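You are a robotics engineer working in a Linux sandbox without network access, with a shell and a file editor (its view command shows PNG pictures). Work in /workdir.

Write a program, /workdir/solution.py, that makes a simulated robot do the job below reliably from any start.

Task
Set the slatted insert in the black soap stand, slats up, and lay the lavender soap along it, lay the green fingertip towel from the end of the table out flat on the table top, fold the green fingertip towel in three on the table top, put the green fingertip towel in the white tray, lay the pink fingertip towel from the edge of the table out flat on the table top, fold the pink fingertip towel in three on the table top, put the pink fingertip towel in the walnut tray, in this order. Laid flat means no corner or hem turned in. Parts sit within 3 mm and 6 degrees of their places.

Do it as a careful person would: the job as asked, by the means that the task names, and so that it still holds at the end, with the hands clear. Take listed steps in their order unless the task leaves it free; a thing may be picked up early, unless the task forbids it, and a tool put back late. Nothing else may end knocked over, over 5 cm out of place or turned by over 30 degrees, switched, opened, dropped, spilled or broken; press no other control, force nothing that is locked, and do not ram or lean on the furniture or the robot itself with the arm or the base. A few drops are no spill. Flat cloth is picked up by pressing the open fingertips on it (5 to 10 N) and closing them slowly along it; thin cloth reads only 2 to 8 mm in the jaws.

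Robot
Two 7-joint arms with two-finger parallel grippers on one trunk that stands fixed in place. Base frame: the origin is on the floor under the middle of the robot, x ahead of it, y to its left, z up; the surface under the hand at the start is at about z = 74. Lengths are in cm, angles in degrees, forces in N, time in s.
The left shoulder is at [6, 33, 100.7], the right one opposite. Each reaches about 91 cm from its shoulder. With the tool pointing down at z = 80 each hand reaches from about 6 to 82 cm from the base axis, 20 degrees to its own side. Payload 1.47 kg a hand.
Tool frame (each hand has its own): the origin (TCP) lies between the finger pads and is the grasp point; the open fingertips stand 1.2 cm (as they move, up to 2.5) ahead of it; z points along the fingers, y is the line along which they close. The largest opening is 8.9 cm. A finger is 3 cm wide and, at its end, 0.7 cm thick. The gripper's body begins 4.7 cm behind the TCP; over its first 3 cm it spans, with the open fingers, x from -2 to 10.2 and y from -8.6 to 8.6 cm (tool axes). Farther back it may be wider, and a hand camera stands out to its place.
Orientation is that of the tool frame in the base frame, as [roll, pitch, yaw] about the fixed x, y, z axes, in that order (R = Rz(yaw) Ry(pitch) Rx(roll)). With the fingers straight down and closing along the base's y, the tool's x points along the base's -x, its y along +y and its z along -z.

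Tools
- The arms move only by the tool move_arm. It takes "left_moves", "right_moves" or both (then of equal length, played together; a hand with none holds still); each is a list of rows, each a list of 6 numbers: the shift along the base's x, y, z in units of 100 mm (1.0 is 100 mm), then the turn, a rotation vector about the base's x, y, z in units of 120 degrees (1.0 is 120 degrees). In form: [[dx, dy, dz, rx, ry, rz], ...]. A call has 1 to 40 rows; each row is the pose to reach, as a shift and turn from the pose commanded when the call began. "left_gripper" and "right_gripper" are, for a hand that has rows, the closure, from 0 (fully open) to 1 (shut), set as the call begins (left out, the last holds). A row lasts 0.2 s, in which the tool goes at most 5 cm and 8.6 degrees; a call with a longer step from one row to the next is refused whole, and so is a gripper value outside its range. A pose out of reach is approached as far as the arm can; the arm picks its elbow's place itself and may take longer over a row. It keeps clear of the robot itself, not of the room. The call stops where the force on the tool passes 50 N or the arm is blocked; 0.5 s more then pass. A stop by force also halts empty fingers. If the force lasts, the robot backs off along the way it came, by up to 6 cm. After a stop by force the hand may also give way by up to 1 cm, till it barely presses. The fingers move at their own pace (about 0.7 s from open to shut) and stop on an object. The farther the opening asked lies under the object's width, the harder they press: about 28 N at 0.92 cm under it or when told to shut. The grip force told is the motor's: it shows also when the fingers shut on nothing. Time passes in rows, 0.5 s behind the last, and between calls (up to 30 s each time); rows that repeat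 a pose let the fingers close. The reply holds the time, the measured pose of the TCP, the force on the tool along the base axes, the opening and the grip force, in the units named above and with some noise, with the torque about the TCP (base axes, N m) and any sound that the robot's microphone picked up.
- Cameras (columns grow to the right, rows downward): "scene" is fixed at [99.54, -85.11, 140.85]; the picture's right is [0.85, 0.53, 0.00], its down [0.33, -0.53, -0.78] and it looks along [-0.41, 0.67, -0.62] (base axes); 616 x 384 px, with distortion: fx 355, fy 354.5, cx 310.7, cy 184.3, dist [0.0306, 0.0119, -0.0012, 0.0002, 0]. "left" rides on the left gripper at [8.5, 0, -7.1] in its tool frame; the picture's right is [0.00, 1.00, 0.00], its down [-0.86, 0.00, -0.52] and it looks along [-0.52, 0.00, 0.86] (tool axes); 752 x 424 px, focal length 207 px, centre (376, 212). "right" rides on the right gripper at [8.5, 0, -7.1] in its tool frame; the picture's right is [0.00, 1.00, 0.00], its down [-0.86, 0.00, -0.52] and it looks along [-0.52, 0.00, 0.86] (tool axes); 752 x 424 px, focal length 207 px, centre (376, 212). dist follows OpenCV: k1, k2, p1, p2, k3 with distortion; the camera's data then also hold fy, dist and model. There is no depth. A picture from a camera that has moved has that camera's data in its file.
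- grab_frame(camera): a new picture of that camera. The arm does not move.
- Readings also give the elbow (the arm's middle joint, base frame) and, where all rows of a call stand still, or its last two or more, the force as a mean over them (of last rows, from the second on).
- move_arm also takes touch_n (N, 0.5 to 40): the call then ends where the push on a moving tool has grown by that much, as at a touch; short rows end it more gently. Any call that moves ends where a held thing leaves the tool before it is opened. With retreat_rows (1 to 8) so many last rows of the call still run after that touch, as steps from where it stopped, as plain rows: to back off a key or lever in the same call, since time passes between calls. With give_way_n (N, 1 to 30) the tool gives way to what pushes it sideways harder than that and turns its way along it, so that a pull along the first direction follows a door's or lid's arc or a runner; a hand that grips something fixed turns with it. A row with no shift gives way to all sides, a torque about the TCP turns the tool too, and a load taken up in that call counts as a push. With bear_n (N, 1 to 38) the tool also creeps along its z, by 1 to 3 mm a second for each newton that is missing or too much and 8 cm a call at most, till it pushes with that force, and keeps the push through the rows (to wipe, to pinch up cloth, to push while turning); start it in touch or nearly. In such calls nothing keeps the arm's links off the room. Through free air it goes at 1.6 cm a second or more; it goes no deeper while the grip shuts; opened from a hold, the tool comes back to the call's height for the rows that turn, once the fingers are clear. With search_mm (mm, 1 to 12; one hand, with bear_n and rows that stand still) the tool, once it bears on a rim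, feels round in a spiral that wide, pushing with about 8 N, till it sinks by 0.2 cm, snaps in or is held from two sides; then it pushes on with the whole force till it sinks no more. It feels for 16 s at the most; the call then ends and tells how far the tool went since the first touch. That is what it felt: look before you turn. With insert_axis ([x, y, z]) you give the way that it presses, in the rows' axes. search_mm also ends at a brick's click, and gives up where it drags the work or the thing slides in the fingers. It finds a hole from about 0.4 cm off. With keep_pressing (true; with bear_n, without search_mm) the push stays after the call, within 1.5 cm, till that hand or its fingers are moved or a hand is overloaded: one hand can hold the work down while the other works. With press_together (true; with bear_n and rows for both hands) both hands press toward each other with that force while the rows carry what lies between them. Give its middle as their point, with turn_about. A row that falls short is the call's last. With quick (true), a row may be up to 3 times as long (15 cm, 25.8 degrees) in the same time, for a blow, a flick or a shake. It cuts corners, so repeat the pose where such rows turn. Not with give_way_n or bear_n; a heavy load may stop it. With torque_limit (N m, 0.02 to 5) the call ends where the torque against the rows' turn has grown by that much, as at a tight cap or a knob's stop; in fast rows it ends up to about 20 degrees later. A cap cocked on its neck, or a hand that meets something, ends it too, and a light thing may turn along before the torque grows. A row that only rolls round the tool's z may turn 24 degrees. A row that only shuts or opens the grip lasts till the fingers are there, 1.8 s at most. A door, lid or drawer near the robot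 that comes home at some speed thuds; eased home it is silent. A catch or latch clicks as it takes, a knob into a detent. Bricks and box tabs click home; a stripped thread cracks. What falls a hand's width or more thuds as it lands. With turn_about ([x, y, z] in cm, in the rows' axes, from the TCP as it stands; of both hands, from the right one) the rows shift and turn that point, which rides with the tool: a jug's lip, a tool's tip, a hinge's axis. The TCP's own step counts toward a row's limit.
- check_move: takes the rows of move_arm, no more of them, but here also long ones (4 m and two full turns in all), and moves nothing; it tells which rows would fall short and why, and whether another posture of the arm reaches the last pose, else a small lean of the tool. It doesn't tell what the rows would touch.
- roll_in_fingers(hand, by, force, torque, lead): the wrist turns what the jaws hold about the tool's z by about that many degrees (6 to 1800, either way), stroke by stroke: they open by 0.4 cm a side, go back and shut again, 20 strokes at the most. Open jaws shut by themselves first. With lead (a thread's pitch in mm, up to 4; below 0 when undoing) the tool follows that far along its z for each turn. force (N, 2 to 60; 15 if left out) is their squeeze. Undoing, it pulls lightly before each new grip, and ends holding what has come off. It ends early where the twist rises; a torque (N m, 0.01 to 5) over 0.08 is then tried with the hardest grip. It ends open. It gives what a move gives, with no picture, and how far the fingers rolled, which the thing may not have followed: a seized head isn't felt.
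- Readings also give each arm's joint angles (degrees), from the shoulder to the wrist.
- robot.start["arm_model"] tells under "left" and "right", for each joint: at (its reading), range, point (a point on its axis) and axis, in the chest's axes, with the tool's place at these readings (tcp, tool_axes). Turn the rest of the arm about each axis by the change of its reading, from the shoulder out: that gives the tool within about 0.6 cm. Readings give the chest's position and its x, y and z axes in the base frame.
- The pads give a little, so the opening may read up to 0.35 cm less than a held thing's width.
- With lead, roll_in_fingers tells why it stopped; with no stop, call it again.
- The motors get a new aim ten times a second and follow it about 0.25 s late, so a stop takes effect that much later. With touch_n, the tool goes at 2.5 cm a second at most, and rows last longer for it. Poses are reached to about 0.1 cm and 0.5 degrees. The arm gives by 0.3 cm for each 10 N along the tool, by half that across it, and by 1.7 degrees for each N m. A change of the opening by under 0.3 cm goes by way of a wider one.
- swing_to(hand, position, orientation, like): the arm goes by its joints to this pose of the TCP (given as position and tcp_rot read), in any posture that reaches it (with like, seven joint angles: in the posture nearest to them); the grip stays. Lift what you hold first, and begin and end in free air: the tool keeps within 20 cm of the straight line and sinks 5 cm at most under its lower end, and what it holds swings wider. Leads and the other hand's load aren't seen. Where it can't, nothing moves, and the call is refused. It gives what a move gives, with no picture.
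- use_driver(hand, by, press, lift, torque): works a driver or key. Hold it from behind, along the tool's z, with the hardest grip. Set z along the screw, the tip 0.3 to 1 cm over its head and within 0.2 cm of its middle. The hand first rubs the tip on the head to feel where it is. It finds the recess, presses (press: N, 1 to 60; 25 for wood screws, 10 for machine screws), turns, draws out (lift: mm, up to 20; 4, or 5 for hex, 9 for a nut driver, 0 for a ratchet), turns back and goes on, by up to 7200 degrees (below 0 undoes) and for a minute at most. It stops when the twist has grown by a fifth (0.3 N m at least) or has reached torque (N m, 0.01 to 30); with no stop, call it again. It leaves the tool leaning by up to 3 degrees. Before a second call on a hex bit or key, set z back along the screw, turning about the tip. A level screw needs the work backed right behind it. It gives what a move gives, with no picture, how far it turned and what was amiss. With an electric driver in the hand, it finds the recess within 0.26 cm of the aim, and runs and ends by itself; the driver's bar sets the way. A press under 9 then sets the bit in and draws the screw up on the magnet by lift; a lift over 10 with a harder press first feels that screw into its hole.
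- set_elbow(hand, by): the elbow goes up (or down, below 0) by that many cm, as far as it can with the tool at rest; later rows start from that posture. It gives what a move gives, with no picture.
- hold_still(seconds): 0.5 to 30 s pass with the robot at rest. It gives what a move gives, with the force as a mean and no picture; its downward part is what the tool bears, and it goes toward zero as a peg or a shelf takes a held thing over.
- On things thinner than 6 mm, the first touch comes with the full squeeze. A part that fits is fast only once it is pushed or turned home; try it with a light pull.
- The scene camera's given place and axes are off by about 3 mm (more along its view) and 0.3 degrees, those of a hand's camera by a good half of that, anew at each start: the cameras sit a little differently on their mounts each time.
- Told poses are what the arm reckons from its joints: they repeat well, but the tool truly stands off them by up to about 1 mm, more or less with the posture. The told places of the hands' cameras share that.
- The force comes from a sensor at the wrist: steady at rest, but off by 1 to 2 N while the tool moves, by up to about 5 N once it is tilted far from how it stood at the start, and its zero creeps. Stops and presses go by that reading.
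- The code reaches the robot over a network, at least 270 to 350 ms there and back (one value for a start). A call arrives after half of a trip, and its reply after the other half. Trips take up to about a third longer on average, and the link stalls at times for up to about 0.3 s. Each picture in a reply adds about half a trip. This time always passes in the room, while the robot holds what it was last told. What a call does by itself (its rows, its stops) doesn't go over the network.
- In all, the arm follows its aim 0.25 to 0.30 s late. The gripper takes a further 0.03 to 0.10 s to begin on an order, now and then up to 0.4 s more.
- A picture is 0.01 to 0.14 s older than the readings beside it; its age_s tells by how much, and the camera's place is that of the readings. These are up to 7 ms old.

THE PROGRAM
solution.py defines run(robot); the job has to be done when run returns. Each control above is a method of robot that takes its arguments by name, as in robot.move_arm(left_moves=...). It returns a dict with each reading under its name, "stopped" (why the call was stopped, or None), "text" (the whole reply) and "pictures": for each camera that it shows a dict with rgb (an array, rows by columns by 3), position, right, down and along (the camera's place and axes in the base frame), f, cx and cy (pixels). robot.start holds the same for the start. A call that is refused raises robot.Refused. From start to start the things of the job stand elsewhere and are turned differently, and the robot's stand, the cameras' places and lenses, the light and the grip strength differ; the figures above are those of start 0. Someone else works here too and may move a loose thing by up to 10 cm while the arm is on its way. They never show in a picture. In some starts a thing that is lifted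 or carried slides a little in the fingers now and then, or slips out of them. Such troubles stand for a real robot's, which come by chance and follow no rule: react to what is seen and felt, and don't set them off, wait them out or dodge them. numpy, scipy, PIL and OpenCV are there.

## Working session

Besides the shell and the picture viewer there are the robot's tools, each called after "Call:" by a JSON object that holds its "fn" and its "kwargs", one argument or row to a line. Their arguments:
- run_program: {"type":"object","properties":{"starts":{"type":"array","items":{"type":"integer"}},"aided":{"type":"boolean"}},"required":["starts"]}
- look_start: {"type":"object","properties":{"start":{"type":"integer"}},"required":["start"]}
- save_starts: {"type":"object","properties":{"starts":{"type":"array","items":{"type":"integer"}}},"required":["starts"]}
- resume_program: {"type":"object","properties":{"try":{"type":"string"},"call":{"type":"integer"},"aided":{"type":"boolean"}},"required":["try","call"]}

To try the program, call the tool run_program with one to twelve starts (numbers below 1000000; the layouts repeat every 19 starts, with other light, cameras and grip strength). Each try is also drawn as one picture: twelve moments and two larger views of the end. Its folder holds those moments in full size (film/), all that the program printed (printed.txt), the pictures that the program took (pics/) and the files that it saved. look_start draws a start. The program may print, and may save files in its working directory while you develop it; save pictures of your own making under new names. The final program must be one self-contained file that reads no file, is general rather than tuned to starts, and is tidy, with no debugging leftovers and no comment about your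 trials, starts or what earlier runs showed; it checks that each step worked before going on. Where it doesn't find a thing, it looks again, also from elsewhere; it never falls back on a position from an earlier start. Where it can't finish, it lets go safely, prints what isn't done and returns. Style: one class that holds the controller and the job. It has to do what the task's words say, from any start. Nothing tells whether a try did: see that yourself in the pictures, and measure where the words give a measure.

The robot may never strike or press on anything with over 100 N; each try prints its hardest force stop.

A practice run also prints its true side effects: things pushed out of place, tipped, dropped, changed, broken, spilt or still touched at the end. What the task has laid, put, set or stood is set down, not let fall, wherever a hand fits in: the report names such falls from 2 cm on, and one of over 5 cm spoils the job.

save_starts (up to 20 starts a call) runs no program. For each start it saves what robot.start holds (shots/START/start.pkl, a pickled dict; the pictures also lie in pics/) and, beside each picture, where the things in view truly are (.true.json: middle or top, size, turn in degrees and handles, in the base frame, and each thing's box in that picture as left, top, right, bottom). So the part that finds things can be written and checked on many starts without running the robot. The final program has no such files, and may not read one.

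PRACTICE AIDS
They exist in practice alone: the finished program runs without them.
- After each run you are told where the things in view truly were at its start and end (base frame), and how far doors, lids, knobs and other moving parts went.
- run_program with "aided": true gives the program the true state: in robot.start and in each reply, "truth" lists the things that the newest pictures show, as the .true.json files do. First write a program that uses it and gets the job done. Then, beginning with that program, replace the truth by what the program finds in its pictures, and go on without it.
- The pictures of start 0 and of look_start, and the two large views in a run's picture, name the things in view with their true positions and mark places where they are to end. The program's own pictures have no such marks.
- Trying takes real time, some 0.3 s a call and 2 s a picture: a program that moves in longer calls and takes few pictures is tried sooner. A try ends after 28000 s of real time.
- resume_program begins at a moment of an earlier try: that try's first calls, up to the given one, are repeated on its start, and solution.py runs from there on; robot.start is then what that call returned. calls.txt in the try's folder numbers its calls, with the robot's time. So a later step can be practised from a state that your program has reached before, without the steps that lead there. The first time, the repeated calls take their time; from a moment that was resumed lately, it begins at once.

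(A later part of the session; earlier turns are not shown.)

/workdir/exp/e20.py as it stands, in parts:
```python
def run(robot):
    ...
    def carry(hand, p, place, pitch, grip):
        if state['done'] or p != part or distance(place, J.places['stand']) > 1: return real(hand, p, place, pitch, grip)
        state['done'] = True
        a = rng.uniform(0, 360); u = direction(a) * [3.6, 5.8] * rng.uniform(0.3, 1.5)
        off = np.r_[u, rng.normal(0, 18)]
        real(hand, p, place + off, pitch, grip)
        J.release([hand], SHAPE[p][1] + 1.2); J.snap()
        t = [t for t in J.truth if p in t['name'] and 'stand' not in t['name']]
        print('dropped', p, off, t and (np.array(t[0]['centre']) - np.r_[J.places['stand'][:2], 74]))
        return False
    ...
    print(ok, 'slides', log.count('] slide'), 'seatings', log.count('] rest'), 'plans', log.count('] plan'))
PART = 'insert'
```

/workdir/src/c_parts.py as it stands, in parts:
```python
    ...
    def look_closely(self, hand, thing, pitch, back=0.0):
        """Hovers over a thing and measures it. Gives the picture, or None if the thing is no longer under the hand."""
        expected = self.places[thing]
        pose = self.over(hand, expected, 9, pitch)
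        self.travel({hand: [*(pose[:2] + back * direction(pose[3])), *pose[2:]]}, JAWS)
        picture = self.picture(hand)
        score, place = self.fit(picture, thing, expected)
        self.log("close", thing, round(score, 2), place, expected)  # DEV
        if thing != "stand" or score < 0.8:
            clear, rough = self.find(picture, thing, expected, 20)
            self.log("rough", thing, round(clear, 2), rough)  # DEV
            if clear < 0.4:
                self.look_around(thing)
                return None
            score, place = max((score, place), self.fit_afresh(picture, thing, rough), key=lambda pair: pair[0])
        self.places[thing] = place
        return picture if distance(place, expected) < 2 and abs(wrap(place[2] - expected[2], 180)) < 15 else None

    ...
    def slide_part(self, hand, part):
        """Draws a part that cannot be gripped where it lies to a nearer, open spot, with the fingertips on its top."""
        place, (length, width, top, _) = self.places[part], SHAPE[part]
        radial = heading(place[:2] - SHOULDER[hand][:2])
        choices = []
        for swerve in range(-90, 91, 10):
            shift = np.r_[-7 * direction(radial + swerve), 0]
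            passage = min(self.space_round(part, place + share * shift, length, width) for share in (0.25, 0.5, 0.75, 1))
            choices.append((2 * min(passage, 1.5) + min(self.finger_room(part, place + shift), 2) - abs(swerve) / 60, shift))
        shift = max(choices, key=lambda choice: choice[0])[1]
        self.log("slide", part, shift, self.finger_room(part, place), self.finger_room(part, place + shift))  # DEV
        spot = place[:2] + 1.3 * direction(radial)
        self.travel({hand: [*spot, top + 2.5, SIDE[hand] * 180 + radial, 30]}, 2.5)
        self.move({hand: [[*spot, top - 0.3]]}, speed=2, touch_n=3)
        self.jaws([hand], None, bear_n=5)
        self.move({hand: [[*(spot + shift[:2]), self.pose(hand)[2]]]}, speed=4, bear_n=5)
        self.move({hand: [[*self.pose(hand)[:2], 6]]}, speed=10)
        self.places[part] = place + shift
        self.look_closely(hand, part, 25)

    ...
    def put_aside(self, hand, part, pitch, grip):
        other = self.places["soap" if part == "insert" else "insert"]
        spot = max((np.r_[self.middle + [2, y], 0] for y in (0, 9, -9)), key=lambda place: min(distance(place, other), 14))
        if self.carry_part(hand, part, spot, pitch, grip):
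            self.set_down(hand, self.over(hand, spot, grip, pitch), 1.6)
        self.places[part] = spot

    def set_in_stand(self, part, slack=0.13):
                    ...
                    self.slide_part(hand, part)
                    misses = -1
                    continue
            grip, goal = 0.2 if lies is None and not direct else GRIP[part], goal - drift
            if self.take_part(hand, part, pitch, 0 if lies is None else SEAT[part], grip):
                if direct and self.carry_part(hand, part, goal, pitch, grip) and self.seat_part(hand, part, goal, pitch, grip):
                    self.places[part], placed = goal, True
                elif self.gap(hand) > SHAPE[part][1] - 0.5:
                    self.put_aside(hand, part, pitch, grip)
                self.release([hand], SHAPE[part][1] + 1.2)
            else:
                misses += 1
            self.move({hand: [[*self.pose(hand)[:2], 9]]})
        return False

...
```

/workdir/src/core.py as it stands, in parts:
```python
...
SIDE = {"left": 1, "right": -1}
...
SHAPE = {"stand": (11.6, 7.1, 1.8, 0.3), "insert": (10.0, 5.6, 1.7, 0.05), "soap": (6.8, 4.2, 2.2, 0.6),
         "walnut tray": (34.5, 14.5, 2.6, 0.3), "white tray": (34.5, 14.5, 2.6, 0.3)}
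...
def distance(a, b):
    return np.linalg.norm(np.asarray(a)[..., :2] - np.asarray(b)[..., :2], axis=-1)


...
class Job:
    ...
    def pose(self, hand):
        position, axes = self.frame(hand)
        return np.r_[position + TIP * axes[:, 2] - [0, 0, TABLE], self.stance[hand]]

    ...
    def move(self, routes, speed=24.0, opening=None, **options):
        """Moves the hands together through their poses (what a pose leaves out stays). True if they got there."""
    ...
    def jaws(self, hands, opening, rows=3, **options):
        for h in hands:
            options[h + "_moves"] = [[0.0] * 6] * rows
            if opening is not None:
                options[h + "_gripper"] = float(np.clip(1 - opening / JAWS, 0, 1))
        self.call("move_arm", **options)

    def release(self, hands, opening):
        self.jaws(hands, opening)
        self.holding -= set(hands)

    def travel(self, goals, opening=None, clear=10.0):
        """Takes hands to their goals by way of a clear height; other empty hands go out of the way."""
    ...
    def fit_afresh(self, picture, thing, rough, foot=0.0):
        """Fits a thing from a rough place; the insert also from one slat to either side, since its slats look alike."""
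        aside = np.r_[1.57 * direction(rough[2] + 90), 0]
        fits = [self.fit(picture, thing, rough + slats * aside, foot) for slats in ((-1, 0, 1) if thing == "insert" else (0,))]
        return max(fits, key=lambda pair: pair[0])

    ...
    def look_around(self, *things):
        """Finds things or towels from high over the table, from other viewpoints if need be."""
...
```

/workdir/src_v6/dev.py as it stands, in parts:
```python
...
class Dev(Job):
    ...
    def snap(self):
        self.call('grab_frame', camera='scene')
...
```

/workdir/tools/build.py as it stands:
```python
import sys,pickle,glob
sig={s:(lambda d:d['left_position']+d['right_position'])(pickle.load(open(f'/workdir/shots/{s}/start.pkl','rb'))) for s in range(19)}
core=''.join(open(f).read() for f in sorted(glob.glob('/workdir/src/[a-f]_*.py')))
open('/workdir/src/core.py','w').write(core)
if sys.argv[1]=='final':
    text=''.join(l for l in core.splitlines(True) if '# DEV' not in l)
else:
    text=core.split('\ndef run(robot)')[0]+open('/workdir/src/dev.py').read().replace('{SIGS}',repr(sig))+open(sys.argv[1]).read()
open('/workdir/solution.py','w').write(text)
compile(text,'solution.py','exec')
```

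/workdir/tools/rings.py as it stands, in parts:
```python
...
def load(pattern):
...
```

Call:
{"fn": "run_program", "kwargs": {
  "starts": [0,1,2,3,4,5,6,7,8,9,10,13],
  "aided": true
}}

```text
start 0: the program ran to its end; ended at 243 s after 115 calls; force stops 0; side effects: none; picture: runs/051_start0/film.png
truly, at the start (base frame, cm): slatted insert middle [81.0, 1.1, 74.8], turned 19.0 degrees; lavender soap middle [64.5, -19.9, 75.1], turned -33.0 degrees; fingertip towel middle [63.7, 25.4, 76.5], its own corners [[68.5, 24.6, 74.3], [63.5, 16.5, 74.3], [56.8, 17.4, 74.3], [71.7, 29.7, 74.3]], 23% lying open; table top top [70.0, -30.5, 74.0], turned -90.0 degrees; tray white top [54.7, -52.9, 74.6], turned -2.0 degrees; fingertip towel middle [40.0, 23.2, 76.0], its own corners [[43.3, 30.8, 74.3], [49.0, 22.9, 74.3], [28.0, 18.2, 74.3], [41.1, 28.5, 76.7]], 34% lying open; tray walnut top [48.0, -33.2, 74.6], turned 2.0 degrees; walnut tray middle [48.0, -33.2, 75.3], turned 2.0 degrees; soap stand middle [67.0, -8.5, 74.9], turned -90.0 degrees; white tray middle [54.7, -52.9, 75.3], turned -2.0 degrees
truly, at the end (base frame, cm): slatted insert middle [67.0, -8.5, 75.8], turned 90.0 degrees; lavender soap middle [66.9, -8.5, 77.8], turned 90.0 degrees; fingertip towel middle [63.7, 25.4, 76.5], its own corners [[68.5, 24.6, 74.3], [63.5, 16.5, 74.3], [56.8, 17.4, 74.3], [71.7, 29.7, 74.3]], 23% lying open; table top top [70.0, -30.5, 74.0], turned -90.0 degrees; tray white top [54.7, -52.9, 74.6], turned -2.0 degrees; fingertip towel middle [40.0, 23.2, 76.0], its own corners [[43.3, 30.8, 74.3], [49.0, 22.9, 74.3], [28.0, 18.2, 74.3], [41.1, 28.5, 76.7]], 34% lying open; tray walnut top [48.0, -33.2, 74.6], turned 2.0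 degrees; walnut tray middle [48.0, -33.2, 75.3], turned 2.0 degrees; soap stand middle [67.0, -8.5, 74.9], turned -90.0 degrees; white tray middle [54.7, -52.9, 75.3], turned -2.0 degrees
dropped insert [-3.89 -5.14 10.61] [-3.77 -5.03  2.9 ]
True slides 1 seatings 4 plans 12

start 1: the program ran to its end; ended at 204 s after 89 calls; force stops 0; side effects: none; picture: runs/051_start1/film.png
truly, at the start (base frame, cm): slatted insert middle [58.0, -18.4, 74.8], turned 95.0 degrees; lavender soap middle [72.3, 10.1, 75.1], turned 106.0 degrees; fingertip towel middle [63.7, 25.3, 76.5], its own corners [[68.6, 24.5, 74.3], [63.5, 16.4, 74.3], [56.8, 17.4, 74.3], [71.7, 29.6, 74.3]], 23% lying open; table top top [70.0, -30.5, 74.0], turned -90.0 degrees; tray white top [51.9, -54.0, 74.6], turned 0.0 degrees; fingertip towel middle [40.0, 23.2, 76.0], its own corners [[43.3, 30.8, 74.3], [49.0, 22.9, 74.3], [28.0, 18.2, 74.3], [41.1, 28.4, 76.7]], 34% lying open; tray walnut top [49.9, -34.3, 74.6], turned -5.0 degrees; walnut tray middle [49.9, -34.3, 75.3], turned -5.0 degrees; soap stand middle [67.0, -8.5, 74.9], turned -90.0 degrees; white tray middle [51.9, -54.0, 75.3], turned 0.0 degrees
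truly, at the end (base frame, cm): slatted insert middle [67.0, -8.4, 75.8], turned 90.0 degrees; lavender soap middle [67.1, -8.5, 77.8], turned -90.0 degrees; fingertip towel middle [63.7, 25.3, 76.5], its own corners [[68.6, 24.5, 74.3], [63.5, 16.4, 74.3], [56.8, 17.4, 74.3], [71.7, 29.6, 74.3]], 23% lying open; table top top [70.0, -30.5, 74.0], turned -90.0 degrees; tray white top [51.9, -54.0, 74.6], turned 0.0 degrees; fingertip towel middle [40.0, 23.2, 76.0], its own corners [[43.3, 30.8, 74.3], [49.0, 22.9, 74.3], [28.0, 18.2, 74.3], [41.1, 28.4, 76.7]], 34% lying open; tray walnut top [49.9, -34.3, 74.6], turned -5.0 degrees; walnut tray middle [49.9, -34.3, 75.3], turned -5.0 degrees; soap stand middle [67.0, -8.5, 74.9], turned -90.0 degrees; white tray middle [51.9, -54.0, 75.3], turned 0.0 degrees
dropped insert [-0.29  2.8  15.81] [-0.37  2.75  2.6 ]
True slides 0 seatings 3 plans 8

start 2: the program ran to its end; ended at 141 s after 63 calls; force stops 0; side effects: none; picture: runs/051_start2/film.png
truly, at the start (base frame, cm): slatted insert middle [55.8, 15.3, 74.8], turned 2.0 degrees; lavender soap middle [61.6, -9.9, 75.1], turned 27.0 degrees; fingertip towel middle [63.7, 35.3, 76.6], its own corners [[68.6, 34.6, 74.3], [63.5, 26.5, 74.3], [57.0, 27.3, 74.3], [71.7, 39.7, 74.3]], 23% lying open; table top top [70.0, -20.5, 74.0], turned -90.0 degrees; tray white top [51.9, -42.3, 74.6], turned -2.0 degrees; fingertip towel middle [45.8, 35.6, 75.8], its own corners [[48.6, 43.1, 74.3], [54.6, 33.4, 74.2], [33.9, 33.1, 74.3], [46.8, 40.4, 77.2]], 37% lying open; tray walnut top [50.4, -24.0, 74.6], turned -5.0 degrees; walnut tray middle [50.4, -24.0, 75.3], turned -5.0 degrees; soap stand middle [67.0, 1.5, 74.9], turned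 -90.0 degrees; white tray middle [51.9, -42.3, 75.3], turned -2.0 degrees
truly, at the end (base frame, cm): slatted insert middle [67.0, 1.4, 75.8], turned -90.0 degrees; lavender soap middle [67.0, 1.4, 77.8], turned 90.0 degrees; fingertip towel middle [63.7, 35.3, 76.6], its own corners [[68.6, 34.6, 74.3], [63.5, 26.5, 74.3], [57.0, 27.3, 74.3], [71.7, 39.7, 74.3]], 23% lying open; table top top [70.0, -20.5, 74.0], turned -90.0 degrees; tray white top [51.9, -42.3, 74.6], turned -2.0 degrees; fingertip towel middle [45.8, 35.6, 75.8], its own corners [[48.6, 43.1, 74.3], [54.6, 33.4, 74.2], [33.9, 33.1, 74.3], [46.8, 40.4, 77.2]], 37% lying open; tray walnut top [50.4, -24.0, 74.6], turned -5.0 degrees; walnut tray middle [50.4, -24.0, 75.3], turned -5.0 degrees; white tray middle [51.9, -42.3, 75.3], turned -2.0 degrees; soap stand middle [67.0, 1.5, 74.9], turned -90.0 degrees
dropped insert [ 0.21  2.2  21.55] [-0.24  2.26  2.6 ]
True slides 0 seatings 2 plans 6

start 3: the program ran to its end; ended at 203 s after 86 calls; force stops 0; side effects: none; picture: runs/051_start3/film.png
truly, at the start (base frame, cm): slatted insert middle [79.4, 11.5, 74.8], turned 10.0 degrees; lavender soap middle [70.8, -9.5, 75.1], turned 151.0 degrees; fingertip towel middle [58.7, 30.4, 76.5], its own corners [[63.5, 29.6, 74.3], [58.5, 21.5, 74.3], [51.8, 22.4, 74.3], [66.7, 34.7, 74.3]], 23% lying open; table top top [65.0, -25.5, 74.0], turned -90.0 degrees; tray white top [49.1, -48.5, 74.6], turned -5.0 degrees; fingertip towel middle [35.0, 28.2, 76.0], its own corners [[38.3, 35.8, 74.3], [44.0, 27.9, 74.3], [23.0, 23.2, 74.3], [36.1, 33.5, 76.7]], 34% lying open; tray walnut top [44.9, -28.6, 74.6], turned 1.0 degrees; soap stand middle [62.0, -3.5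, 74.9], turned -90.0 degrees; walnut tray middle [44.9, -28.6, 75.3], turned 1.0 degrees
truly, at the end (base frame, cm): slatted insert middle [61.7, -3.5, 75.8], turned 92.0 degrees; lavender soap middle [61.6, -3.6, 77.8], turned -88.0 degrees; fingertip towel middle [58.7, 30.4, 76.5], its own corners [[63.5, 29.6, 74.3], [58.5, 21.5, 74.3], [51.8, 22.4, 74.3], [66.7, 34.7, 74.3]], 23% lying open; table top top [65.0, -25.5, 74.0], turned -90.0 degrees; tray white top [49.1, -48.5, 74.6], turned -5.0 degrees; fingertip towel middle [35.0, 28.2, 76.0], its own corners [[38.3, 35.8, 74.3], [44.0, 27.9, 74.3], [23.0, 23.2, 74.3], [36.1, 33.5, 76.7]], 34% lying open; tray walnut top [44.9, -28.6, 74.6], turned 1.0 degrees; walnut tray middle [44.9, -28.6, 75.3], turned 1.0 degrees; soap stand middle [61.7, -3.6, 74.9], turned -88.0 degrees; white tray middle [49.1, -48.5, 75.3], turned -5.0 degrees
dropped insert [-4.66  1.27 28.26] [-5.42  1.46  1.9 ]
True slides 0 seatings 2 plans 9

start 4: the program ran to its end; ended at 140 s after 63 calls; force stops 0; side effects: none; picture: runs/051_start4/film.png
truly, at the start (base frame, cm): slatted insert middle [50.8, 7.8, 74.8], turned 95.0 degrees; lavender soap middle [73.0, -6.9, 75.1], turned 41.0 degrees; fingertip towel middle [58.7, 30.4, 76.5], its own corners [[63.5, 29.6, 74.3], [58.5, 21.5, 74.3], [51.8, 22.4, 74.3], [66.7, 34.7, 74.3]], 23% lying open; table top top [65.0, -25.5, 74.0], turned -90.0 degrees; tray white top [44.0, -47.4, 74.6], turned 5.0 degrees; fingertip towel middle [35.0, 28.2, 76.0], its own corners [[38.3, 35.8, 74.3], [44.0, 27.9, 74.3], [23.0, 23.2, 74.3], [36.1, 33.5, 76.7]], 34% lying open; tray walnut top [42.4, -28.3, 74.6], turned 3.0 degrees; walnut tray middle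 [42.4, -28.3, 75.3], turned 3.0 degrees; soap stand middle [62.0, -3.5, 74.9], turned -90.0 degrees; white tray middle [44.0, -47.4, 75.3], turned 5.0 degrees
truly, at the end (base frame, cm): slatted insert middle [62.1, -3.5, 75.8], turned 90.0 degrees; lavender soap middle [62.1, -3.6, 77.8], turned 90.0 degrees; fingertip towel middle [58.7, 30.4, 76.5], its own corners [[63.5, 29.6, 74.3], [58.5, 21.5, 74.3], [51.8, 22.4, 74.3], [66.7, 34.7, 74.3]], 23% lying open; table top top [65.0, -25.5, 74.0], turned -90.0 degrees; tray white top [44.0, -47.4, 74.6], turned 5.0 degrees; fingertip towel middle [35.0, 28.2, 76.0], its own corners [[38.3, 35.8, 74.3], [44.0, 27.9, 74.3], [23.0, 23.2, 74.3], [36.1, 33.5, 76.7]], 34% lying open; tray walnut top [42.4, -28.3, 74.6], turned 3.0 degrees; walnut tray middle [42.4, -28.3, 75.3], turned 3.0 degrees; white tray middle [44.0, -47.4, 75.3], turned 5.0 degrees; soap stand middle [62.0, -3.5, 74.9], turned -90.0 degrees
dropped insert [ 2.18 -4.76 13.  ] [ 1.67 -5.42  1.9 ]
True slides 0 seatings 2 plans 6

start 5: the program ran to its end; ended at 80 s after 35 calls; force stops 0; side effects: none; picture: runs/051_start5/film.png
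truly, at the start (base frame, cm): slatted insert middle [61.6, 18.2, 74.8], turned -45.0 degrees; lavender soap middle [76.0, 10.2, 75.1], turned 77.0 degrees; fingertip towel middle [63.7, 35.3, 76.5], its own corners [[68.6, 34.5, 74.3], [63.5, 26.4, 74.3], [56.8, 27.4, 74.3], [71.7, 39.6, 74.3]], 23% lying open; table top top [70.0, -20.5, 74.0], turned -90.0 degrees; tray white top [52.7, -42.6, 74.6], turned 3.0 degrees; fingertip towel middle [40.0, 33.2, 76.0], its own corners [[43.3, 40.8, 74.3], [49.0, 32.9, 74.3], [28.0, 28.2, 74.3], [41.1, 38.4, 76.7]], 34% lying open; tray walnut top [50.4, -22.9, 74.6], turned 7.0 degrees; walnut tray middle [50.4, -22.9, 75.3], turned 7.0 degrees; soap stand middle [67.0, 1.5, 74.9], turned -90.0 degrees
truly, at the end (base frame, cm): slatted insert middle [71.9, -0.9, 76.1], turned -90.0 degrees; lavender soap middle [76.0, 10.2, 75.1], turned 77.0 degrees; fingertip towel middle [63.7, 35.3, 76.5], its own corners [[68.6, 34.5, 74.3], [63.5, 26.4, 74.3], [56.8, 27.4, 74.3], [71.7, 39.6, 74.3]], 23% lying open; table top top [70.0, -20.5, 74.0], turned -90.0 degrees; tray white top [52.7, -42.6, 74.6], turned 3.0 degrees; fingertip towel middle [40.0, 33.2, 76.0], its own corners [[43.3, 40.8, 74.3], [49.0, 32.9, 74.3], [28.0, 28.2, 74.3], [41.1, 38.4, 76.7]], 34% lying open; tray walnut top [50.4, -22.9, 74.6], turned 7.0 degrees; walnut tray middle [50.4, -22.9, 75.3], turned 7.0 degrees; white tray middle [52.7, -42.6, 75.3], turned 3.0 degrees; soap stand middle [67.0, 1.5, 74.9], turned -90.0 degrees
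dropped insert [ 2.9  -2.64  4.04] [ 4.97 -2.37  2.1 ]
cannot find: insert slides 0 seatings 0 plans 2

start 6: the program ran to its end; ended at 207 s after 98 calls; force stops 0; side effects: none; picture: runs/051_start6/film.png
truly, at the start (base frame, cm): slatted insert middle [58.6, 11.9, 74.8], turned -173.0 degrees; lavender soap middle [60.3, -15.9, 75.1], turned 179.0 degrees; fingertip towel middle [58.7, 30.4, 76.5], its own corners [[63.5, 29.6, 74.3], [58.5, 21.5, 74.3], [51.8, 22.4, 74.3], [66.7, 34.7, 74.3]], 23% lying open; table top top [65.0, -25.5, 74.0], turned -90.0 degrees; tray white top [47.8, -47.3, 74.6], turned 1.0 degrees; fingertip towel middle [40.1, 32.0, 75.9], its own corners [[41.8, 39.4, 74.3], [49.5, 31.0, 74.3], [27.6, 28.3, 74.3], [40.6, 37.1, 77.5]], 35% lying open; tray walnut top [44.8, -29.6, 74.6], turned -2.0 degrees; white tray middle [47.8, -47.3, 75.3], turned 1.0 degrees; blue pyjama top middle [62.4, -79.9, 76.9], its own corners (two of the hem, then the upper outer ends) [[67.2, -81.9, 74.2], [60.7, -81.4, 74.1], [53.9, -82.0, 74.1], [68.9, -76.2, 74.1]], the middle of its top edge [56.9, -78.5, 76.2], 20% lying open; walnut tray middle [44.8, -29.6, 75.3], turned -2.0 degrees
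truly, at the end (base frame, cm): slatted insert middle [61.9, -3.5, 75.8], turned -90.0 degrees; lavender soap middle [61.9, -3.5, 77.8], turned -90.0 degrees; fingertip towel middle [58.7, 30.4, 76.5], its own corners [[63.5, 29.6, 74.3], [58.5, 21.5, 74.3], [51.8, 22.4, 74.3], [66.7, 34.7, 74.3]], 23% lying open; table top top [65.0, -25.5, 74.0], turned -90.0 degrees; tray white top [47.8, -47.3, 74.6], turned 1.0 degrees; fingertip towel middle [40.1, 32.0, 75.9], its own corners [[41.8, 39.4, 74.3], [49.5, 31.0, 74.3], [27.6, 28.3, 74.3], [40.6, 37.1, 77.5]], 35% lying open; tray walnut top [44.8, -29.6, 74.6], turned -2.0 degrees; walnut tray middle [44.8, -29.6, 75.3], turned -2.0 degrees; white tray middle [47.8, -47.3, 75.3], turned 1.0 degrees; soap stand middle [62.0, -3.5, 74.9], turned -90.0 degrees
dropped insert [-1.51  1.78 31.74] [-1.69  1.23  2.3 ]
True slides 0 seatings 4 plans 10

start 7: the program ran to its end; ended at 106 s after 47 calls; force stops 0; side effects: none; picture: runs/051_start7/film.png
truly, at the start (base frame, cm): slatted insert middle [79.6, 5.3, 74.8], turned 53.0 degrees; lavender soap middle [57.4, 2.7, 75.1], turned -6.0 degrees; fingertip towel middle [63.7, 35.4, 76.5], its own corners [[68.5, 34.6, 74.3], [63.5, 26.5, 74.3], [56.8, 27.4, 74.3], [71.7, 39.7, 74.3]], 23% lying open; table top top [70.0, -20.5, 74.0], turned -90.0 degrees; tray white top [47.1, -42.2, 74.6], turned 4.0 degrees; fingertip towel middle [40.0, 33.2, 76.0], its own corners [[43.3, 40.8, 74.3], [49.0, 32.9, 74.3], [28.0, 28.2, 74.3], [41.1, 38.5, 76.7]], 34% lying open; tray walnut top [49.6, -22.2, 74.6], turned -2.0 degrees; walnut tray middle [49.6, -22.2, 75.3], turned -2.0 degrees; soap stand middle [67.0, 1.5, 74.9], turned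 -90.0 degrees; white tray middle [47.1, -42.2, 75.3], turned 4.0 degrees
truly, at the end (base frame, cm): slatted insert middle [65.9, 0.5, 76.3], turned -94.0 degrees; lavender soap middle [57.4, 2.7, 75.1], turned -6.0 degrees; fingertip towel middle [63.7, 35.4, 76.5], its own corners [[68.5, 34.6, 74.3], [63.5, 26.5, 74.3], [56.8, 27.4, 74.3], [71.7, 39.7, 74.3]], 23% lying open; table top top [70.0, -20.5, 74.0], turned -90.0 degrees; tray white top [47.1, -42.2, 74.6], turned 4.0 degrees; fingertip towel middle [40.0, 33.2, 76.0], its own corners [[43.3, 40.8, 74.3], [49.0, 32.9, 74.3], [28.0, 28.2, 74.3], [41.1, 38.5, 76.7]], 34% lying open; tray walnut top [49.6, -22.2, 74.6], turned -2.0 degrees; walnut tray middle [49.6, -22.2, 75.3], turned -2.0 degrees; white tray middle [47.1, -42.2, 75.3], turned 4.0 degrees; soap stand middle [67.0, 1.5, 74.9], turned -90.0 degrees
dropped insert [-2.06 -1.06 -2.91] [-1.05 -0.97  2.3 ]
cannot find: stand slides 2 seatings 0 plans 4

start 8: the program ran to its end; ended at 158 s after 70 calls; force stops 0; side effects: none; picture: runs/051_start8/film.png
truly, at the start (base frame, cm): slatted insert middle [81.8, 9.1, 74.8], turned -71.0 degrees; lavender soap middle [60.2, 12.8, 75.1], turned 88.0 degrees; fingertip towel middle [63.7, 35.4, 76.5], its own corners [[68.5, 34.6, 74.3], [63.5, 26.5, 74.3], [56.8, 27.4, 74.3], [71.7, 39.7, 74.3]], 23% lying open; table top top [70.0, -20.5, 74.0], turned -90.0 degrees; tray white top [53.1, -43.8, 74.6], turned 0.0 degrees; fingertip towel middle [44.6, 33.1, 75.9], its own corners [[48.1, 40.7, 74.3], [54.2, 32.7, 74.3], [32.6, 30.2, 74.3], [41.7, 46.8, 74.3]], 40% lying open; tray walnut top [51.0, -23.2, 74.6], turned -6.0 degrees; soap stand middle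 [67.0, 1.5, 74.9], turned -90.0 degrees; walnut tray middle [51.0, -23.2, 75.3], turned -6.0 degrees
truly, at the end (base frame, cm): slatted insert middle [67.0, 1.5, 75.8], turned -90.0 degrees; lavender soap middle [67.0, 1.5, 77.8], turned 90.0 degrees; fingertip towel middle [63.7, 35.4, 76.5], its own corners [[68.5, 34.6, 74.3], [63.5, 26.5, 74.3], [56.8, 27.4, 74.3], [71.7, 39.7, 74.3]], 23% lying open; table top top [70.0, -20.5, 74.0], turned -90.0 degrees; tray white top [53.1, -43.8, 74.6], turned 0.0 degrees; fingertip towel middle [44.6, 33.1, 75.9], its own corners [[48.1, 40.7, 74.3], [54.2, 32.7, 74.3], [32.6, 30.2, 74.3], [41.7, 46.8, 74.3]], 40% lying open; tray walnut top [51.0, -23.2, 74.6], turned -6.0 degrees; walnut tray middle [51.0, -23.2, 75.3], turned -6.0 degrees; white tray middle [53.1, -43.8, 75.3], turned 0.0 degrees; soap stand middle [67.0, 1.5, 74.9], turned -90.0 degrees
dropped insert [2.46 1.37 3.77] [2.47 1.13 2.6 ]
True slides 1 seatings 2 plans 7

start 9: the program ran to its end; ended at 239 s after 108 calls; force stops 0; side effects: none; picture: runs/051_start9/film.png
truly, at the start (base frame, cm): slatted insert middle [63.8, 15.3, 74.8], turned -13.0 degrees; lavender soap middle [71.7, -13.3, 75.1], turned 40.0 degrees; fingertip towel middle [63.7, 35.3, 76.5], its own corners [[68.6, 34.5, 74.3], [63.5, 26.4, 74.3], [56.8, 27.4, 74.3], [71.7, 39.6, 74.3]], 23% lying open; table top top [70.0, -20.5, 74.0], turned -90.0 degrees; tray white top [51.9, -44.0, 74.6], turned 1.0 degrees; fingertip towel middle [40.0, 33.2, 76.0], its own corners [[43.3, 40.8, 74.3], [49.0, 32.9, 74.3], [28.0, 28.2, 74.3], [41.1, 38.4, 76.7]], 34% lying open; tray walnut top [48.5, -25.0, 74.6], turned 0.0 degrees; white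 tray middle [51.9, -44.0, 75.3], turned 1.0 degrees; blue pyjama top middle [67.4, -75.0, 76.9], its own corners (two of the hem, then the upper outer ends) [[72.2, -77.0, 74.2], [65.6, -76.4, 74.1], [58.8, -77.0, 74.1], [73.9, -71.2, 74.1]], the middle of its top edge [61.9, -73.5, 76.2], 20% lying open; soap stand middle [67.0, 1.5, 74.9], turned -90.0 degrees
truly, at the end (base frame, cm): slatted insert middle [67.0, 1.5, 75.8], turned -89.0 degrees; lavender soap middle [67.1, 1.5, 77.8], turned 90.0 degrees; fingertip towel middle [63.7, 35.3, 76.5], its own corners [[68.6, 34.5, 74.3], [63.5, 26.4, 74.3], [56.8, 27.4, 74.3], [71.7, 39.6, 74.3]], 23% lying open; table top top [70.0, -20.5, 74.0], turned -90.0 degrees; tray white top [51.9, -44.0, 74.6], turned 1.0 degrees; fingertip towel middle [40.0, 33.2, 76.0], its own corners [[43.3, 40.8, 74.3], [49.0, 32.9, 74.3], [28.0, 28.2, 74.3], [41.1, 38.4, 76.7]], 34% lying open; tray walnut top [48.5, -25.0, 74.6], turned 0.0 degrees; walnut tray middle [48.5, -25.0, 75.3], turned 0.0 degrees; white tray middle [51.9, -44.0, 75.3], turned 1.0 degrees; soap stand middle [67.0, 1.5, 74.9], turned -90.0 degrees
dropped insert [-2.77 -3.15 -1.16] [-3.   -4.14  2.1 ]
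True slides 0 seatings 2 plans 12

start 10: the program ran to its end; ended at 252 s after 115 calls; force stops 0; side effects: none; picture: runs/051_start10/film.png
truly, at the start (base frame, cm): slatted insert middle [79.4, 6.1, 74.8], turned -123.0 degrees; lavender soap middle [63.7, -19.5, 75.1], turned 12.0 degrees; fingertip towel middle [63.7, 25.4, 76.5], its own corners [[68.5, 24.6, 74.3], [63.5, 16.5, 74.3], [56.8, 17.4, 74.3], [71.7, 29.7, 74.3]], 23% lying open; table top top [70.0, -30.5, 74.0], turned -90.0 degrees; tray white top [53.6, -52.1, 74.6], turned 0.0 degrees; fingertip towel middle [40.0, 23.2, 76.0], its own corners [[43.3, 30.8, 74.3], [49.0, 22.9, 74.3], [28.0, 18.2, 74.3], [41.1, 28.5, 76.7]], 34% lying open; tray walnut top [46.4, -34.8, 74.6], turned -1.0 degrees; walnut tray middle [46.4, -34.8, 75.3], turned -1.0 degrees; soap stand middle [67.0, -8.5, 74.9], turned -90.0 degrees
truly, at the end (base frame, cm): slatted insert middle [66.9, -8.5, 75.8], turned -89.0 degrees; lavender soap middle [67.0, -8.5, 77.8], turned 90.0 degrees; fingertip towel middle [63.7, 25.4, 76.5], its own corners [[68.5, 24.6, 74.3], [63.5, 16.5, 74.3], [56.8, 17.4, 74.3], [71.7, 29.7, 74.3]], 23% lying open; table top top [70.0, -30.5, 74.0], turned -90.0 degrees; tray white top [53.6, -52.1, 74.6], turned 0.0 degrees; fingertip towel middle [40.0, 23.2, 76.0], its own corners [[43.3, 30.8, 74.3], [49.0, 22.9, 74.3], [28.0, 18.2, 74.3], [41.1, 28.5, 76.7]], 34% lying open; tray walnut top [46.4, -34.8, 74.6], turned -1.0 degrees; walnut tray middle [46.4, -34.8, 75.3], turned -1.0 degrees; soap stand middle [67.0, -8.5, 74.9], turned -90.0 degrees; white tray middle [53.6, -52.1, 75.3], turned 0.0 degrees
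dropped insert [ -2.94  -7.17 -24.18] [-2.62 -6.97  2.9 ]
True slides 1 seatings 3 plans 13

start 13: the program ran to its end; ended at 176 s after 85 calls; force stops 0; side effects: none; picture: runs/051_start13/film.png
truly, at the start (base frame, cm): slatted insert middle [51.4, -2.8, 74.8], turned 54.0 degrees; lavender soap middle [72.5, -16.0, 75.1], turned 63.0 degrees; fingertip towel middle [58.7, 20.4, 76.5], its own corners [[63.6, 19.6, 74.3], [58.5, 11.5, 74.3], [51.8, 12.4, 74.3], [66.7, 24.7, 74.3]], 23% lying open; table top top [65.0, -35.5, 74.0], turned -90.0 degrees; tray white top [43.8, -57.6, 74.6], turned -6.0 degrees; fingertip towel middle [38.4, 18.2, 75.9], its own corners [[40.2, 25.7, 74.3], [48.4, 17.7, 74.3], [26.0, 14.1, 74.3], [39.1, 23.3, 75.8]], 36% lying open; tray walnut top [44.0, -37.6, 74.6], turned 6.0 degrees; walnut tray middle [44.0, -37.6, 75.3], turned 6.0 degrees; soap stand middle [62.0, -13.5, 74.9], turned -90.0 degrees; white tray middle [43.8, -57.6, 75.3], turned -6.0 degrees
truly, at the end (base frame, cm): slatted insert middle [62.0, -13.5, 75.8], turned 90.0 degrees; lavender soap middle [62.2, -13.5, 77.8], turned 90.0 degrees; fingertip towel middle [58.7, 20.4, 76.5], its own corners [[63.6, 19.6, 74.3], [58.5, 11.5, 74.3], [51.8, 12.4, 74.3], [66.7, 24.7, 74.3]], 23% lying open; table top top [65.0, -35.5, 74.0], turned -90.0 degrees; tray white top [43.8, -57.6, 74.6], turned -6.0 degrees; fingertip towel middle [38.4, 18.2, 75.9], its own corners [[40.2, 25.7, 74.3], [48.4, 17.7, 74.3], [26.0, 14.1, 74.3], [39.1, 23.3, 75.8]], 36% lying open; tray walnut top [44.0, -37.6, 74.6], turned 6.0 degrees; walnut tray middle [44.0, -37.6, 75.3], turned 6.0 degrees; soap stand middle [62.0, -13.5,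 74.9], turned -90.0 degrees
dropped insert [-1.63 -1.97 27.22] [-1.65 -1.92  2.6 ]
True slides 0 seatings 4 plans 8
```

```bash
cd /workdir; for s in 5 7; do echo == $s; grep -v "swing\|\] mv travel" runs/051_start$s/log.txt | cut -c1-170 | tail -28; done; for s in 0 6 13 10 1; do echo == $s; grep "\] in stand\|\] rest\|\] held\|\] slide" runs/051_start$s/log.txt | cut -c1-120; done
```

```text
== 5
[  44  27.9 #10] mv take_part<set_in_stand 2 L[61.6, 18.0, 2.7] F[0.6, 0.0, 0.4] g7.08 
[  46  29.7 #11] mv take_part<set_in_stand 5 L[61.6, 18.1, 0.7] F[0.2, 0.2, 0.2] g7.08 
[  47  31.3 #12] mv take_part<set_in_stand 3 L[61.6, 18.1, 0.7] F[0.0, 0.2, 0.5] g5.61 
[  49  34.1 #13] mv carry_part<carry 10 L[69.8, -1.2, 4.5] F[0.3, 0.2, -1.2] g5.61 
[  51  35.7 #14] mv carry<set_in_stand 3 L[69.8, -1.2, 4.5] F[0.0, 0.2, -0.4] g6.8 
[  52  35.7 #15] pic scene snap<carry<set_in_stand []
[  54  39.7 #16] mv carry_part<carry 13 L[46.5, 5.1, 4.5] F[0.3, -0.1, -0.2] g6.8 
[  55  41.2 #17] mv set_down<put_aside 3 L[46.5, 5.1, 2.3] F[0.1, 0.2, -0.3] g6.8 
[  57  44.0 #18] mv set_down<put_aside 10 L[46.5, 5.0, 0.1] F[0.0, 0.3, 0.1] g6.8 
[  58  45.4 #19] mv set_in_stand<set_up_stand 3 L[46.5, 5.0, -0.0] F[0.1, 0.2, -0.1] g6.8 
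[  59  46.6 #20] mv set_in_stand<set_up_stand 2 L[46.5, 5.0, 9.0] F[0.5, 0.3, -0.5] g6.8 
[  59  46.6 #20] plan insert left 0 True
[  62  50.0 #22] pic left look_closely<inspect_stand<set_in_stand []
[  62  50.0 #22] close stand 0.91 [ 66.16   1.5  -91.1 ] [ 66.93   1.47 -90.02]
[  64  50.0 #22] near stand insert 0.58 [ 4.75 -2.25  0.8 ]
[  67  50.0 #22] in stand insert 0.73 [ 4.56 -2.32  0.13]
[ 114  55.2 #24] pic left look_closely<set_in_stand<set_up_stand []
[ 114  55.2 #24] close insert 0.19 [47.6   5.92 -1.03] [46.5   5.04  0.  ]
[ 114  55.2 #24] rough insert 0.17 [30.75  7.79 85.  ]
[ 155  58.7 #26] pic left look_around<look_closely<set_in_stand []
[ 156  58.7 #27] pic right look_around<look_closely<set_in_stand []
[ 160  58.7 #27] look insert 0.35 [71.25 -5.   85.  ]
[ 163  65.0 #29] pic left look_around<look_closely<set_in_stand []
[ 164  65.0 #30] pic right look_around<look_closely<set_in_stand []
[ 168  65.0 #30] look insert 0.32 [71.25 -2.25 85.  ]
[ 171  71.5 #32] pic left look_around<look_closely<set_in_stand []
[ 172  71.5 #33] pic right look_around<look_closely<set_in_stand []
[ 180  71.5 #33] look insert 0.32 [71.5 -0.5 85. ]
== 7
[  73  54.6 #21] near stand insert 0.35 [  4.    11.75 139.82]
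[ 158  60.5 #23] pic left look_closely<set_in_stand<set_up_stand []
[ 159  60.5 #23] close insert 1.06 [71.83 14.75 53.11] [71.82 14.79 53.11]
[ 160  60.5 #23] rough insert 1.53 [72.07 15.04 55.  ]
[ 161  63.0 #24] mv take_part<set_in_stand 2 L[71.8, 14.8, 2.7] F[0.5, -0.1, 0.1] g7.18 
[ 162  64.6 #25] mv take_part<set_in_stand 4 L[71.9, 14.8, 0.7] F[0.3, 0.0, 0.3] g7.18 
[ 163  66.4 #26] mv take_part<set_in_stand 3 L[71.9, 14.8, 0.7] F[-0.1, -0.2, 0.3] g5.62 
[ 167  71.2 #27] mv carry_part<carry 20 L[64.8, 0.4, 4.5] F[0.5, 0.2, -0.1] g5.62 
[ 168  72.8 #28] mv carry<set_in_stand 3 L[64.8, 0.4, 4.5] F[0.1, 0.0, 0.2] g6.79 
[ 170  72.8 #29] pic scene snap<carry<set_in_stand []
[ 172  76.8 #30] mv carry_part<carry 13 L[46.4, 13.8, 4.5] F[0.6, -0.2, 0.2] g6.79 
[ 172  78.2 #31] mv set_down<put_aside 3 L[46.4, 13.9, 2.3] F[0.5, -0.5, 0.2] g6.79 
[ 174  81.0 #32] mv set_down<put_aside 10 L[46.4, 13.9, 0.0] F[0.1, -0.1, 0.0] g6.79 
[ 174  82.4 #33] mv set_in_stand<set_up_stand 3 L[46.4, 13.9, 0.0] F[0.4, -0.2, 0.0] g6.79 
[ 175  83.8 #34] mv set_in_stand<set_up_stand 2 L[46.4, 13.9, 9.0] F[0.0, 0.1, 0.1] g6.79 
[ 175  83.8 #34] plan insert left 0 True
[ 178  87.2 #36] pic left look_closely<inspect_stand<set_in_stand []
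[ 178  87.2 #36] close stand 0.78 [ 67.46   1.54 -92.74] [ 66.95   1.47 -89.82]
[ 178  87.2 #36] rough stand 0.34 [ 66.95   1.47 -90.  ]
[ 180  91.2 #38] pic left look_around<look_closely<inspect_stand []
[ 182  91.2 #39] pic right look_around<look_closely<inspect_stand []
[ 186  91.2 #39] look stand 0.35 [ 36.25 -47.75   5.  ]
[ 188  94.8 #41] pic left look_around<look_closely<inspect_stand []
[ 189  94.8 #42] pic right look_around<look_closely<inspect_stand []
[ 193  94.8 #42] look stand 0.34 [ 36.  -47.5   5. ]
[ 196  99.4 #44] pic left look_around<look_closely<inspect_stand []
[ 197  99.4 #45] pic right look_around<look_closely<inspect_stand []
[ 198  99.4 #45] look stand 0.34 [ 36.  -47.5   5. ]
== 0
[  31  10.6 #5] slide insert [-6.49  2.62  0.  ] 8.790461068821141 3.7692995153269466
[ 178  89.4 #39] in stand insert 0.88 [-3.59 -5.7  13.65]
[ 202 105.9 #46] in stand insert 0.88 [-3.58 -5.76 13.37]
[ 210 112.5 #50] in stand insert 0.89 [-3.59 -5.72 13.45]
[ 225 124.1 #57] held [-0.36  1.93  2.07]
[ 229 130.9 #59] rest -0.039996268437559435
[ 236 135.5 #63] in stand insert 1.15 [1.45 0.23 0.07]
[ 269 175.2 #80] held [0.35 0.12 0.12]
[ 272 181.1 #82] rest 0.020029852385891944
[ 277 186.0 #86] in stand insert 1.27 [-0.02  0.01 -0.17]
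[ 282 190.5 #88] in stand insert 1.29 [-0.03  0.01 -0.07]
[ 296 208.6 #95] held [ 0.28  0.33 -0.33]
[ 299 213.1 #97] rest 0.04003731550509393
[ 304 217.8 #101] in stand soap 1.16 [ 0.01 -0.14  0.47]
[ 311 225.8 #106] held [ 0.35  0.03 -0.12]
[ 313 230.3 #108] rest -0.06999253688079854
[ 317 235.2 #112] in stand soap 1.13 [-0.09 -0.   -0.56]
== 6
[  72  50.9 #22] in stand insert 1.14 [-1.62  1.33 35.34]
[ 182  89.9 #39] held [ 0.18  0.05 -0.33]
[ 186  96.2 #41] rest 0.08003731550509774
[ 193 101.2 #45] in stand insert 1.36 [-0.11  0.03  0.26]
[ 202 106.0 #47] in stand insert 1.38 [-0.12  0.01  0.26]
[ 219 125.4 #56] in stand insert 1.37 [-0.12  0.02  0.08]
[ 232 137.0 #60] in stand insert 1.37 [-0.12  0.02  0.26]
[ 250 153.4 #67] held [ 0.12 -0.02 -0.81]
[ 253 157.8 #69] rest 0.020059704771787423
[ 257 162.7 #73] in stand soap 1.35 [-0.07  0.16 -0.28]
[ 264 172.1 #78] held [ 0.11  0.   -0.12]
[ 267 176.6 #80] rest 7.463119194639489e-06
[ 271 181.5 #84] in stand soap 1.32 [ 0.04 -0.12  0.  ]
[ 276 189.3 #89] held [ 0.12 -0.07 -0.21]
[ 279 193.7 #91] rest 1.8657778118935653e-05
[ 283 198.4 #95] in stand soap 1.31 [-0.14  0.06  0.18]
== 13
[ 126  53.4 #22] in stand insert 1.17 [-1.74 -1.96 26.68]
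[ 162  93.6 #39] held [ 0.11 -0.05 -0.24]
[ 166 100.0 #41] rest -0.02999253688079473
[ 170 104.9 #45] in stand insert 1.42 [ 0.04 -0.08  0.1 ]
[ 178 110.1 #47] in stand insert 1.46 [ 0.03 -0.07  0.1 ]
[ 197 124.0 #54] held [-0.03 -0.14 -0.12]
[ 199 128.7 #56] rest -0.00997014761410675
[ 203 133.3 #60] in stand soap 1.41 [0.2  0.07 0.46]
[ 209 141.4 #65] held [ 0.15 -0.28 -0.15]
[ 212 146.0 #67] rest 4.851002760197787e-05
[ 216 150.9 #71] in stand soap 1.43 [-0.17 -0.03 -0.29]
[ 222 159.0 #76] held [ 0.    0.02 -0.48]
[ 224 163.3 #78] rest 0.04002985238589041
[ 228 168.0 #82] in stand soap 1.43 [0.19 0.   0.12]
== 10
[  33  10.4 #5] slide insert [-6.58  2.39  0.  ] 8.089635345473436 7.141720730410346
[ 150  90.7 #39] in stand insert 0.97 [ -2.59  -6.99 -22.25]
[ 170 108.2 #46] in stand insert 0.97 [ -2.57  -7.03 -22.09]
[ 178 115.2 #50] in stand insert 0.97 [ -2.57  -7.01 -22.1 ]
[ 189 127.6 #57] held [ 0.13 -1.73 -0.9 ]
[ 195 134.2 #59] rest -0.0699664160061928
[ 200 139.1 #63] in stand insert 1.14 [0.04 2.03 0.47]
[ 247 202.1 #91] held [0.15 0.09 0.  ]
[ 251 208.3 #93] rest 0.09001492623841334
[ 256 213.2 #97] in stand insert 1.37 [-0.07  0.12  0.47]
[ 262 218.0 #99] in stand insert 1.37 [-0.07  0.1   0.47]
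[ 273 233.8 #106] held [ 0.13  0.14 -0.36]
[ 276 238.4 #108] rest 0.09001865777812235
[ 280 243.3 #112] in stand soap 1.13 [-0.04 -0.16  0.53]
== 1
[ 129  52.7 #22] in stand insert 1.01 [-0.43  2.65 15.56]
[ 170  91.2 #39] held [-0.18  0.28 -0.33]
[ 173  97.2 #41] rest 0.7600037315624377
[ 198 128.0 #55] held [-0.1   0.31 -0.33]
[ 202 134.4 #57] rest 0.04001492623841618
[ 207 139.5 #61] in stand insert 1.43 [ 0.04  0.11 -0.25]
[ 228 169.0 #73] in stand insert 1.41 [ 0.04  0.11 -0.25]
[ 241 186.5 #80] held [-0.11  0.4  -0.57]
[ 244 191.0 #82] rest 0.020018657778129167
[ 249 195.8 #86] in stand soap 1.32 [ 0.07  0.05 -0.43]
```

```bash
cd /workdir; python3 - <<'EOF'
import cv2,numpy as np,glob,pickle
T=[]
for s,k in ((5,5),(7,5)):
    fs=[f for f in sorted(glob.glob(f'runs/051_start{s}/p*.pkl'))]
    i=[j for j,f in enumerate(fs) if 'scene' in f][0]
    for f in fs[i+1:i+5]:
        p=pickle.load(open(f,'rb')); im=cv2.imdecode(p['png'],1)[0:330,216:536,::-1].copy(); cv2.putText(im,f'{s} '+f.split('/')[-1],(4,16),0,0.5,(0,255,255),1); T.append(im)
cv2.imwrite('view/a.png',np.vstack([np.hstack(T[:4]),np.hstack(T[4:])]))
EOF
```

```text
(no output)
```

View /workdir/view/a.png

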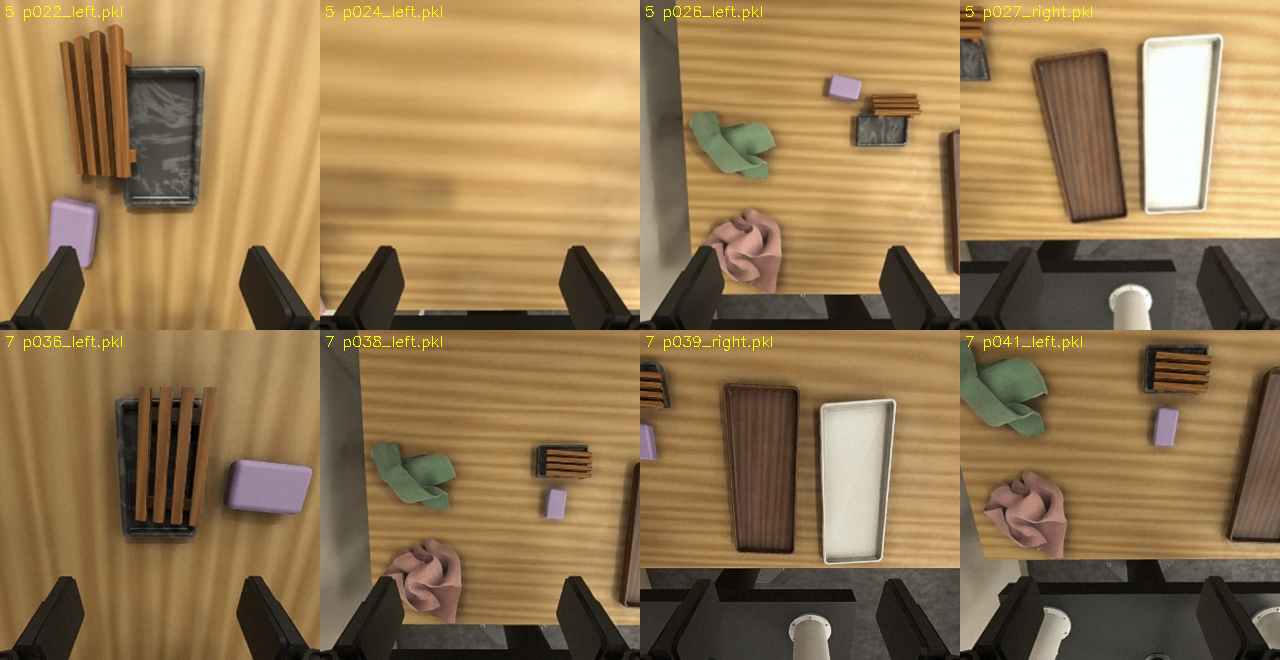

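```bash
cd /workdir && python3 - <<'EOF'
p='src/c_parts.py'
s=open(p).read()
old=s[s.index("            if clear < 0.4:\n                self.look_around(thing)"):s.index("        self.places[thing] = place\n        return picture if")]
new='''            if clear > 0.4:
                better, fresh = self.fit_afresh(picture, thing, rough)
                place = fresh if better > score or thing != "stand" and distance(rough, expected) > 3 else place
            elif thing != "stand" or score < 0.6:
                self.look_around(thing)
                return None
'''
s=s.replace(old,new)
s=s.replace('''                    self.put_aside(hand, part, pitch, grip)
                self.release''','''                    self.put_aside(hand, part, pitch, grip)
                else:    # it has slipped out: look for it from here
                    self.places[part] = np.r_[self.pose(hand)[:2], goal[2]]
                self.release''')
s=s.replace('''self.travel({hand: [*spot, top + 2.5, SIDE''','''self.travel({hand: [*spot, top + 4, SIDE''')
open(p,'w').write(s)
p='exp/e20.py'
s=open(p).read()
s=s.replace("J.release([hand], SHAPE[p][1] + 1.2); J.snap()","J.release([hand], SHAPE[p][1] + 1.2); J.move({hand: [[*J.pose(hand)[:2], 8]]}); J.jaws([hand], SHAPE[p][1] - 1); J.snap()")
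s=s.replace("rng.uniform(0.3, 1.5)","rng.uniform(0.15, 1.6)")
open(p,'w').write(s)
open('exp/e21.py','w').write(s.replace("PART = 'insert'","PART = 'soap'"))
EOF
sed -n '/def look_closely/,/def inspect_stand/p' src/c_parts.py; python3 tools/build.py exp/e21.py
```

```text
    def look_closely(self, hand, thing, pitch, back=0.0):
        """Hovers over a thing and measures it. Gives the picture, or None if the thing is no longer under the hand."""
        expected = self.places[thing]
        pose = self.over(hand, expected, 9, pitch)
        self.travel({hand: [*(pose[:2] + back * direction(pose[3])), *pose[2:]]}, JAWS)
        picture = self.picture(hand)
        score, place = self.fit(picture, thing, expected)
        self.log("close", thing, round(score, 2), place, expected)  # DEV
        if thing != "stand" or score < 0.8:
            clear, rough = self.find(picture, thing, expected, 20)
            self.log("rough", thing, round(clear, 2), rough)  # DEV
            if clear > 0.4:
                better, fresh = self.fit_afresh(picture, thing, rough)
                place = fresh if better > score or thing != "stand" and distance(rough, expected) > 3 else place
            elif thing != "stand" or score < 0.6:
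                self.look_around(thing)
                return None
        self.places[thing] = place
        return picture if distance(place, expected) < 2 and abs(wrap(place[2] - expected[2], 180)) < 15 else None

    def inspect_stand(self, hand):
```

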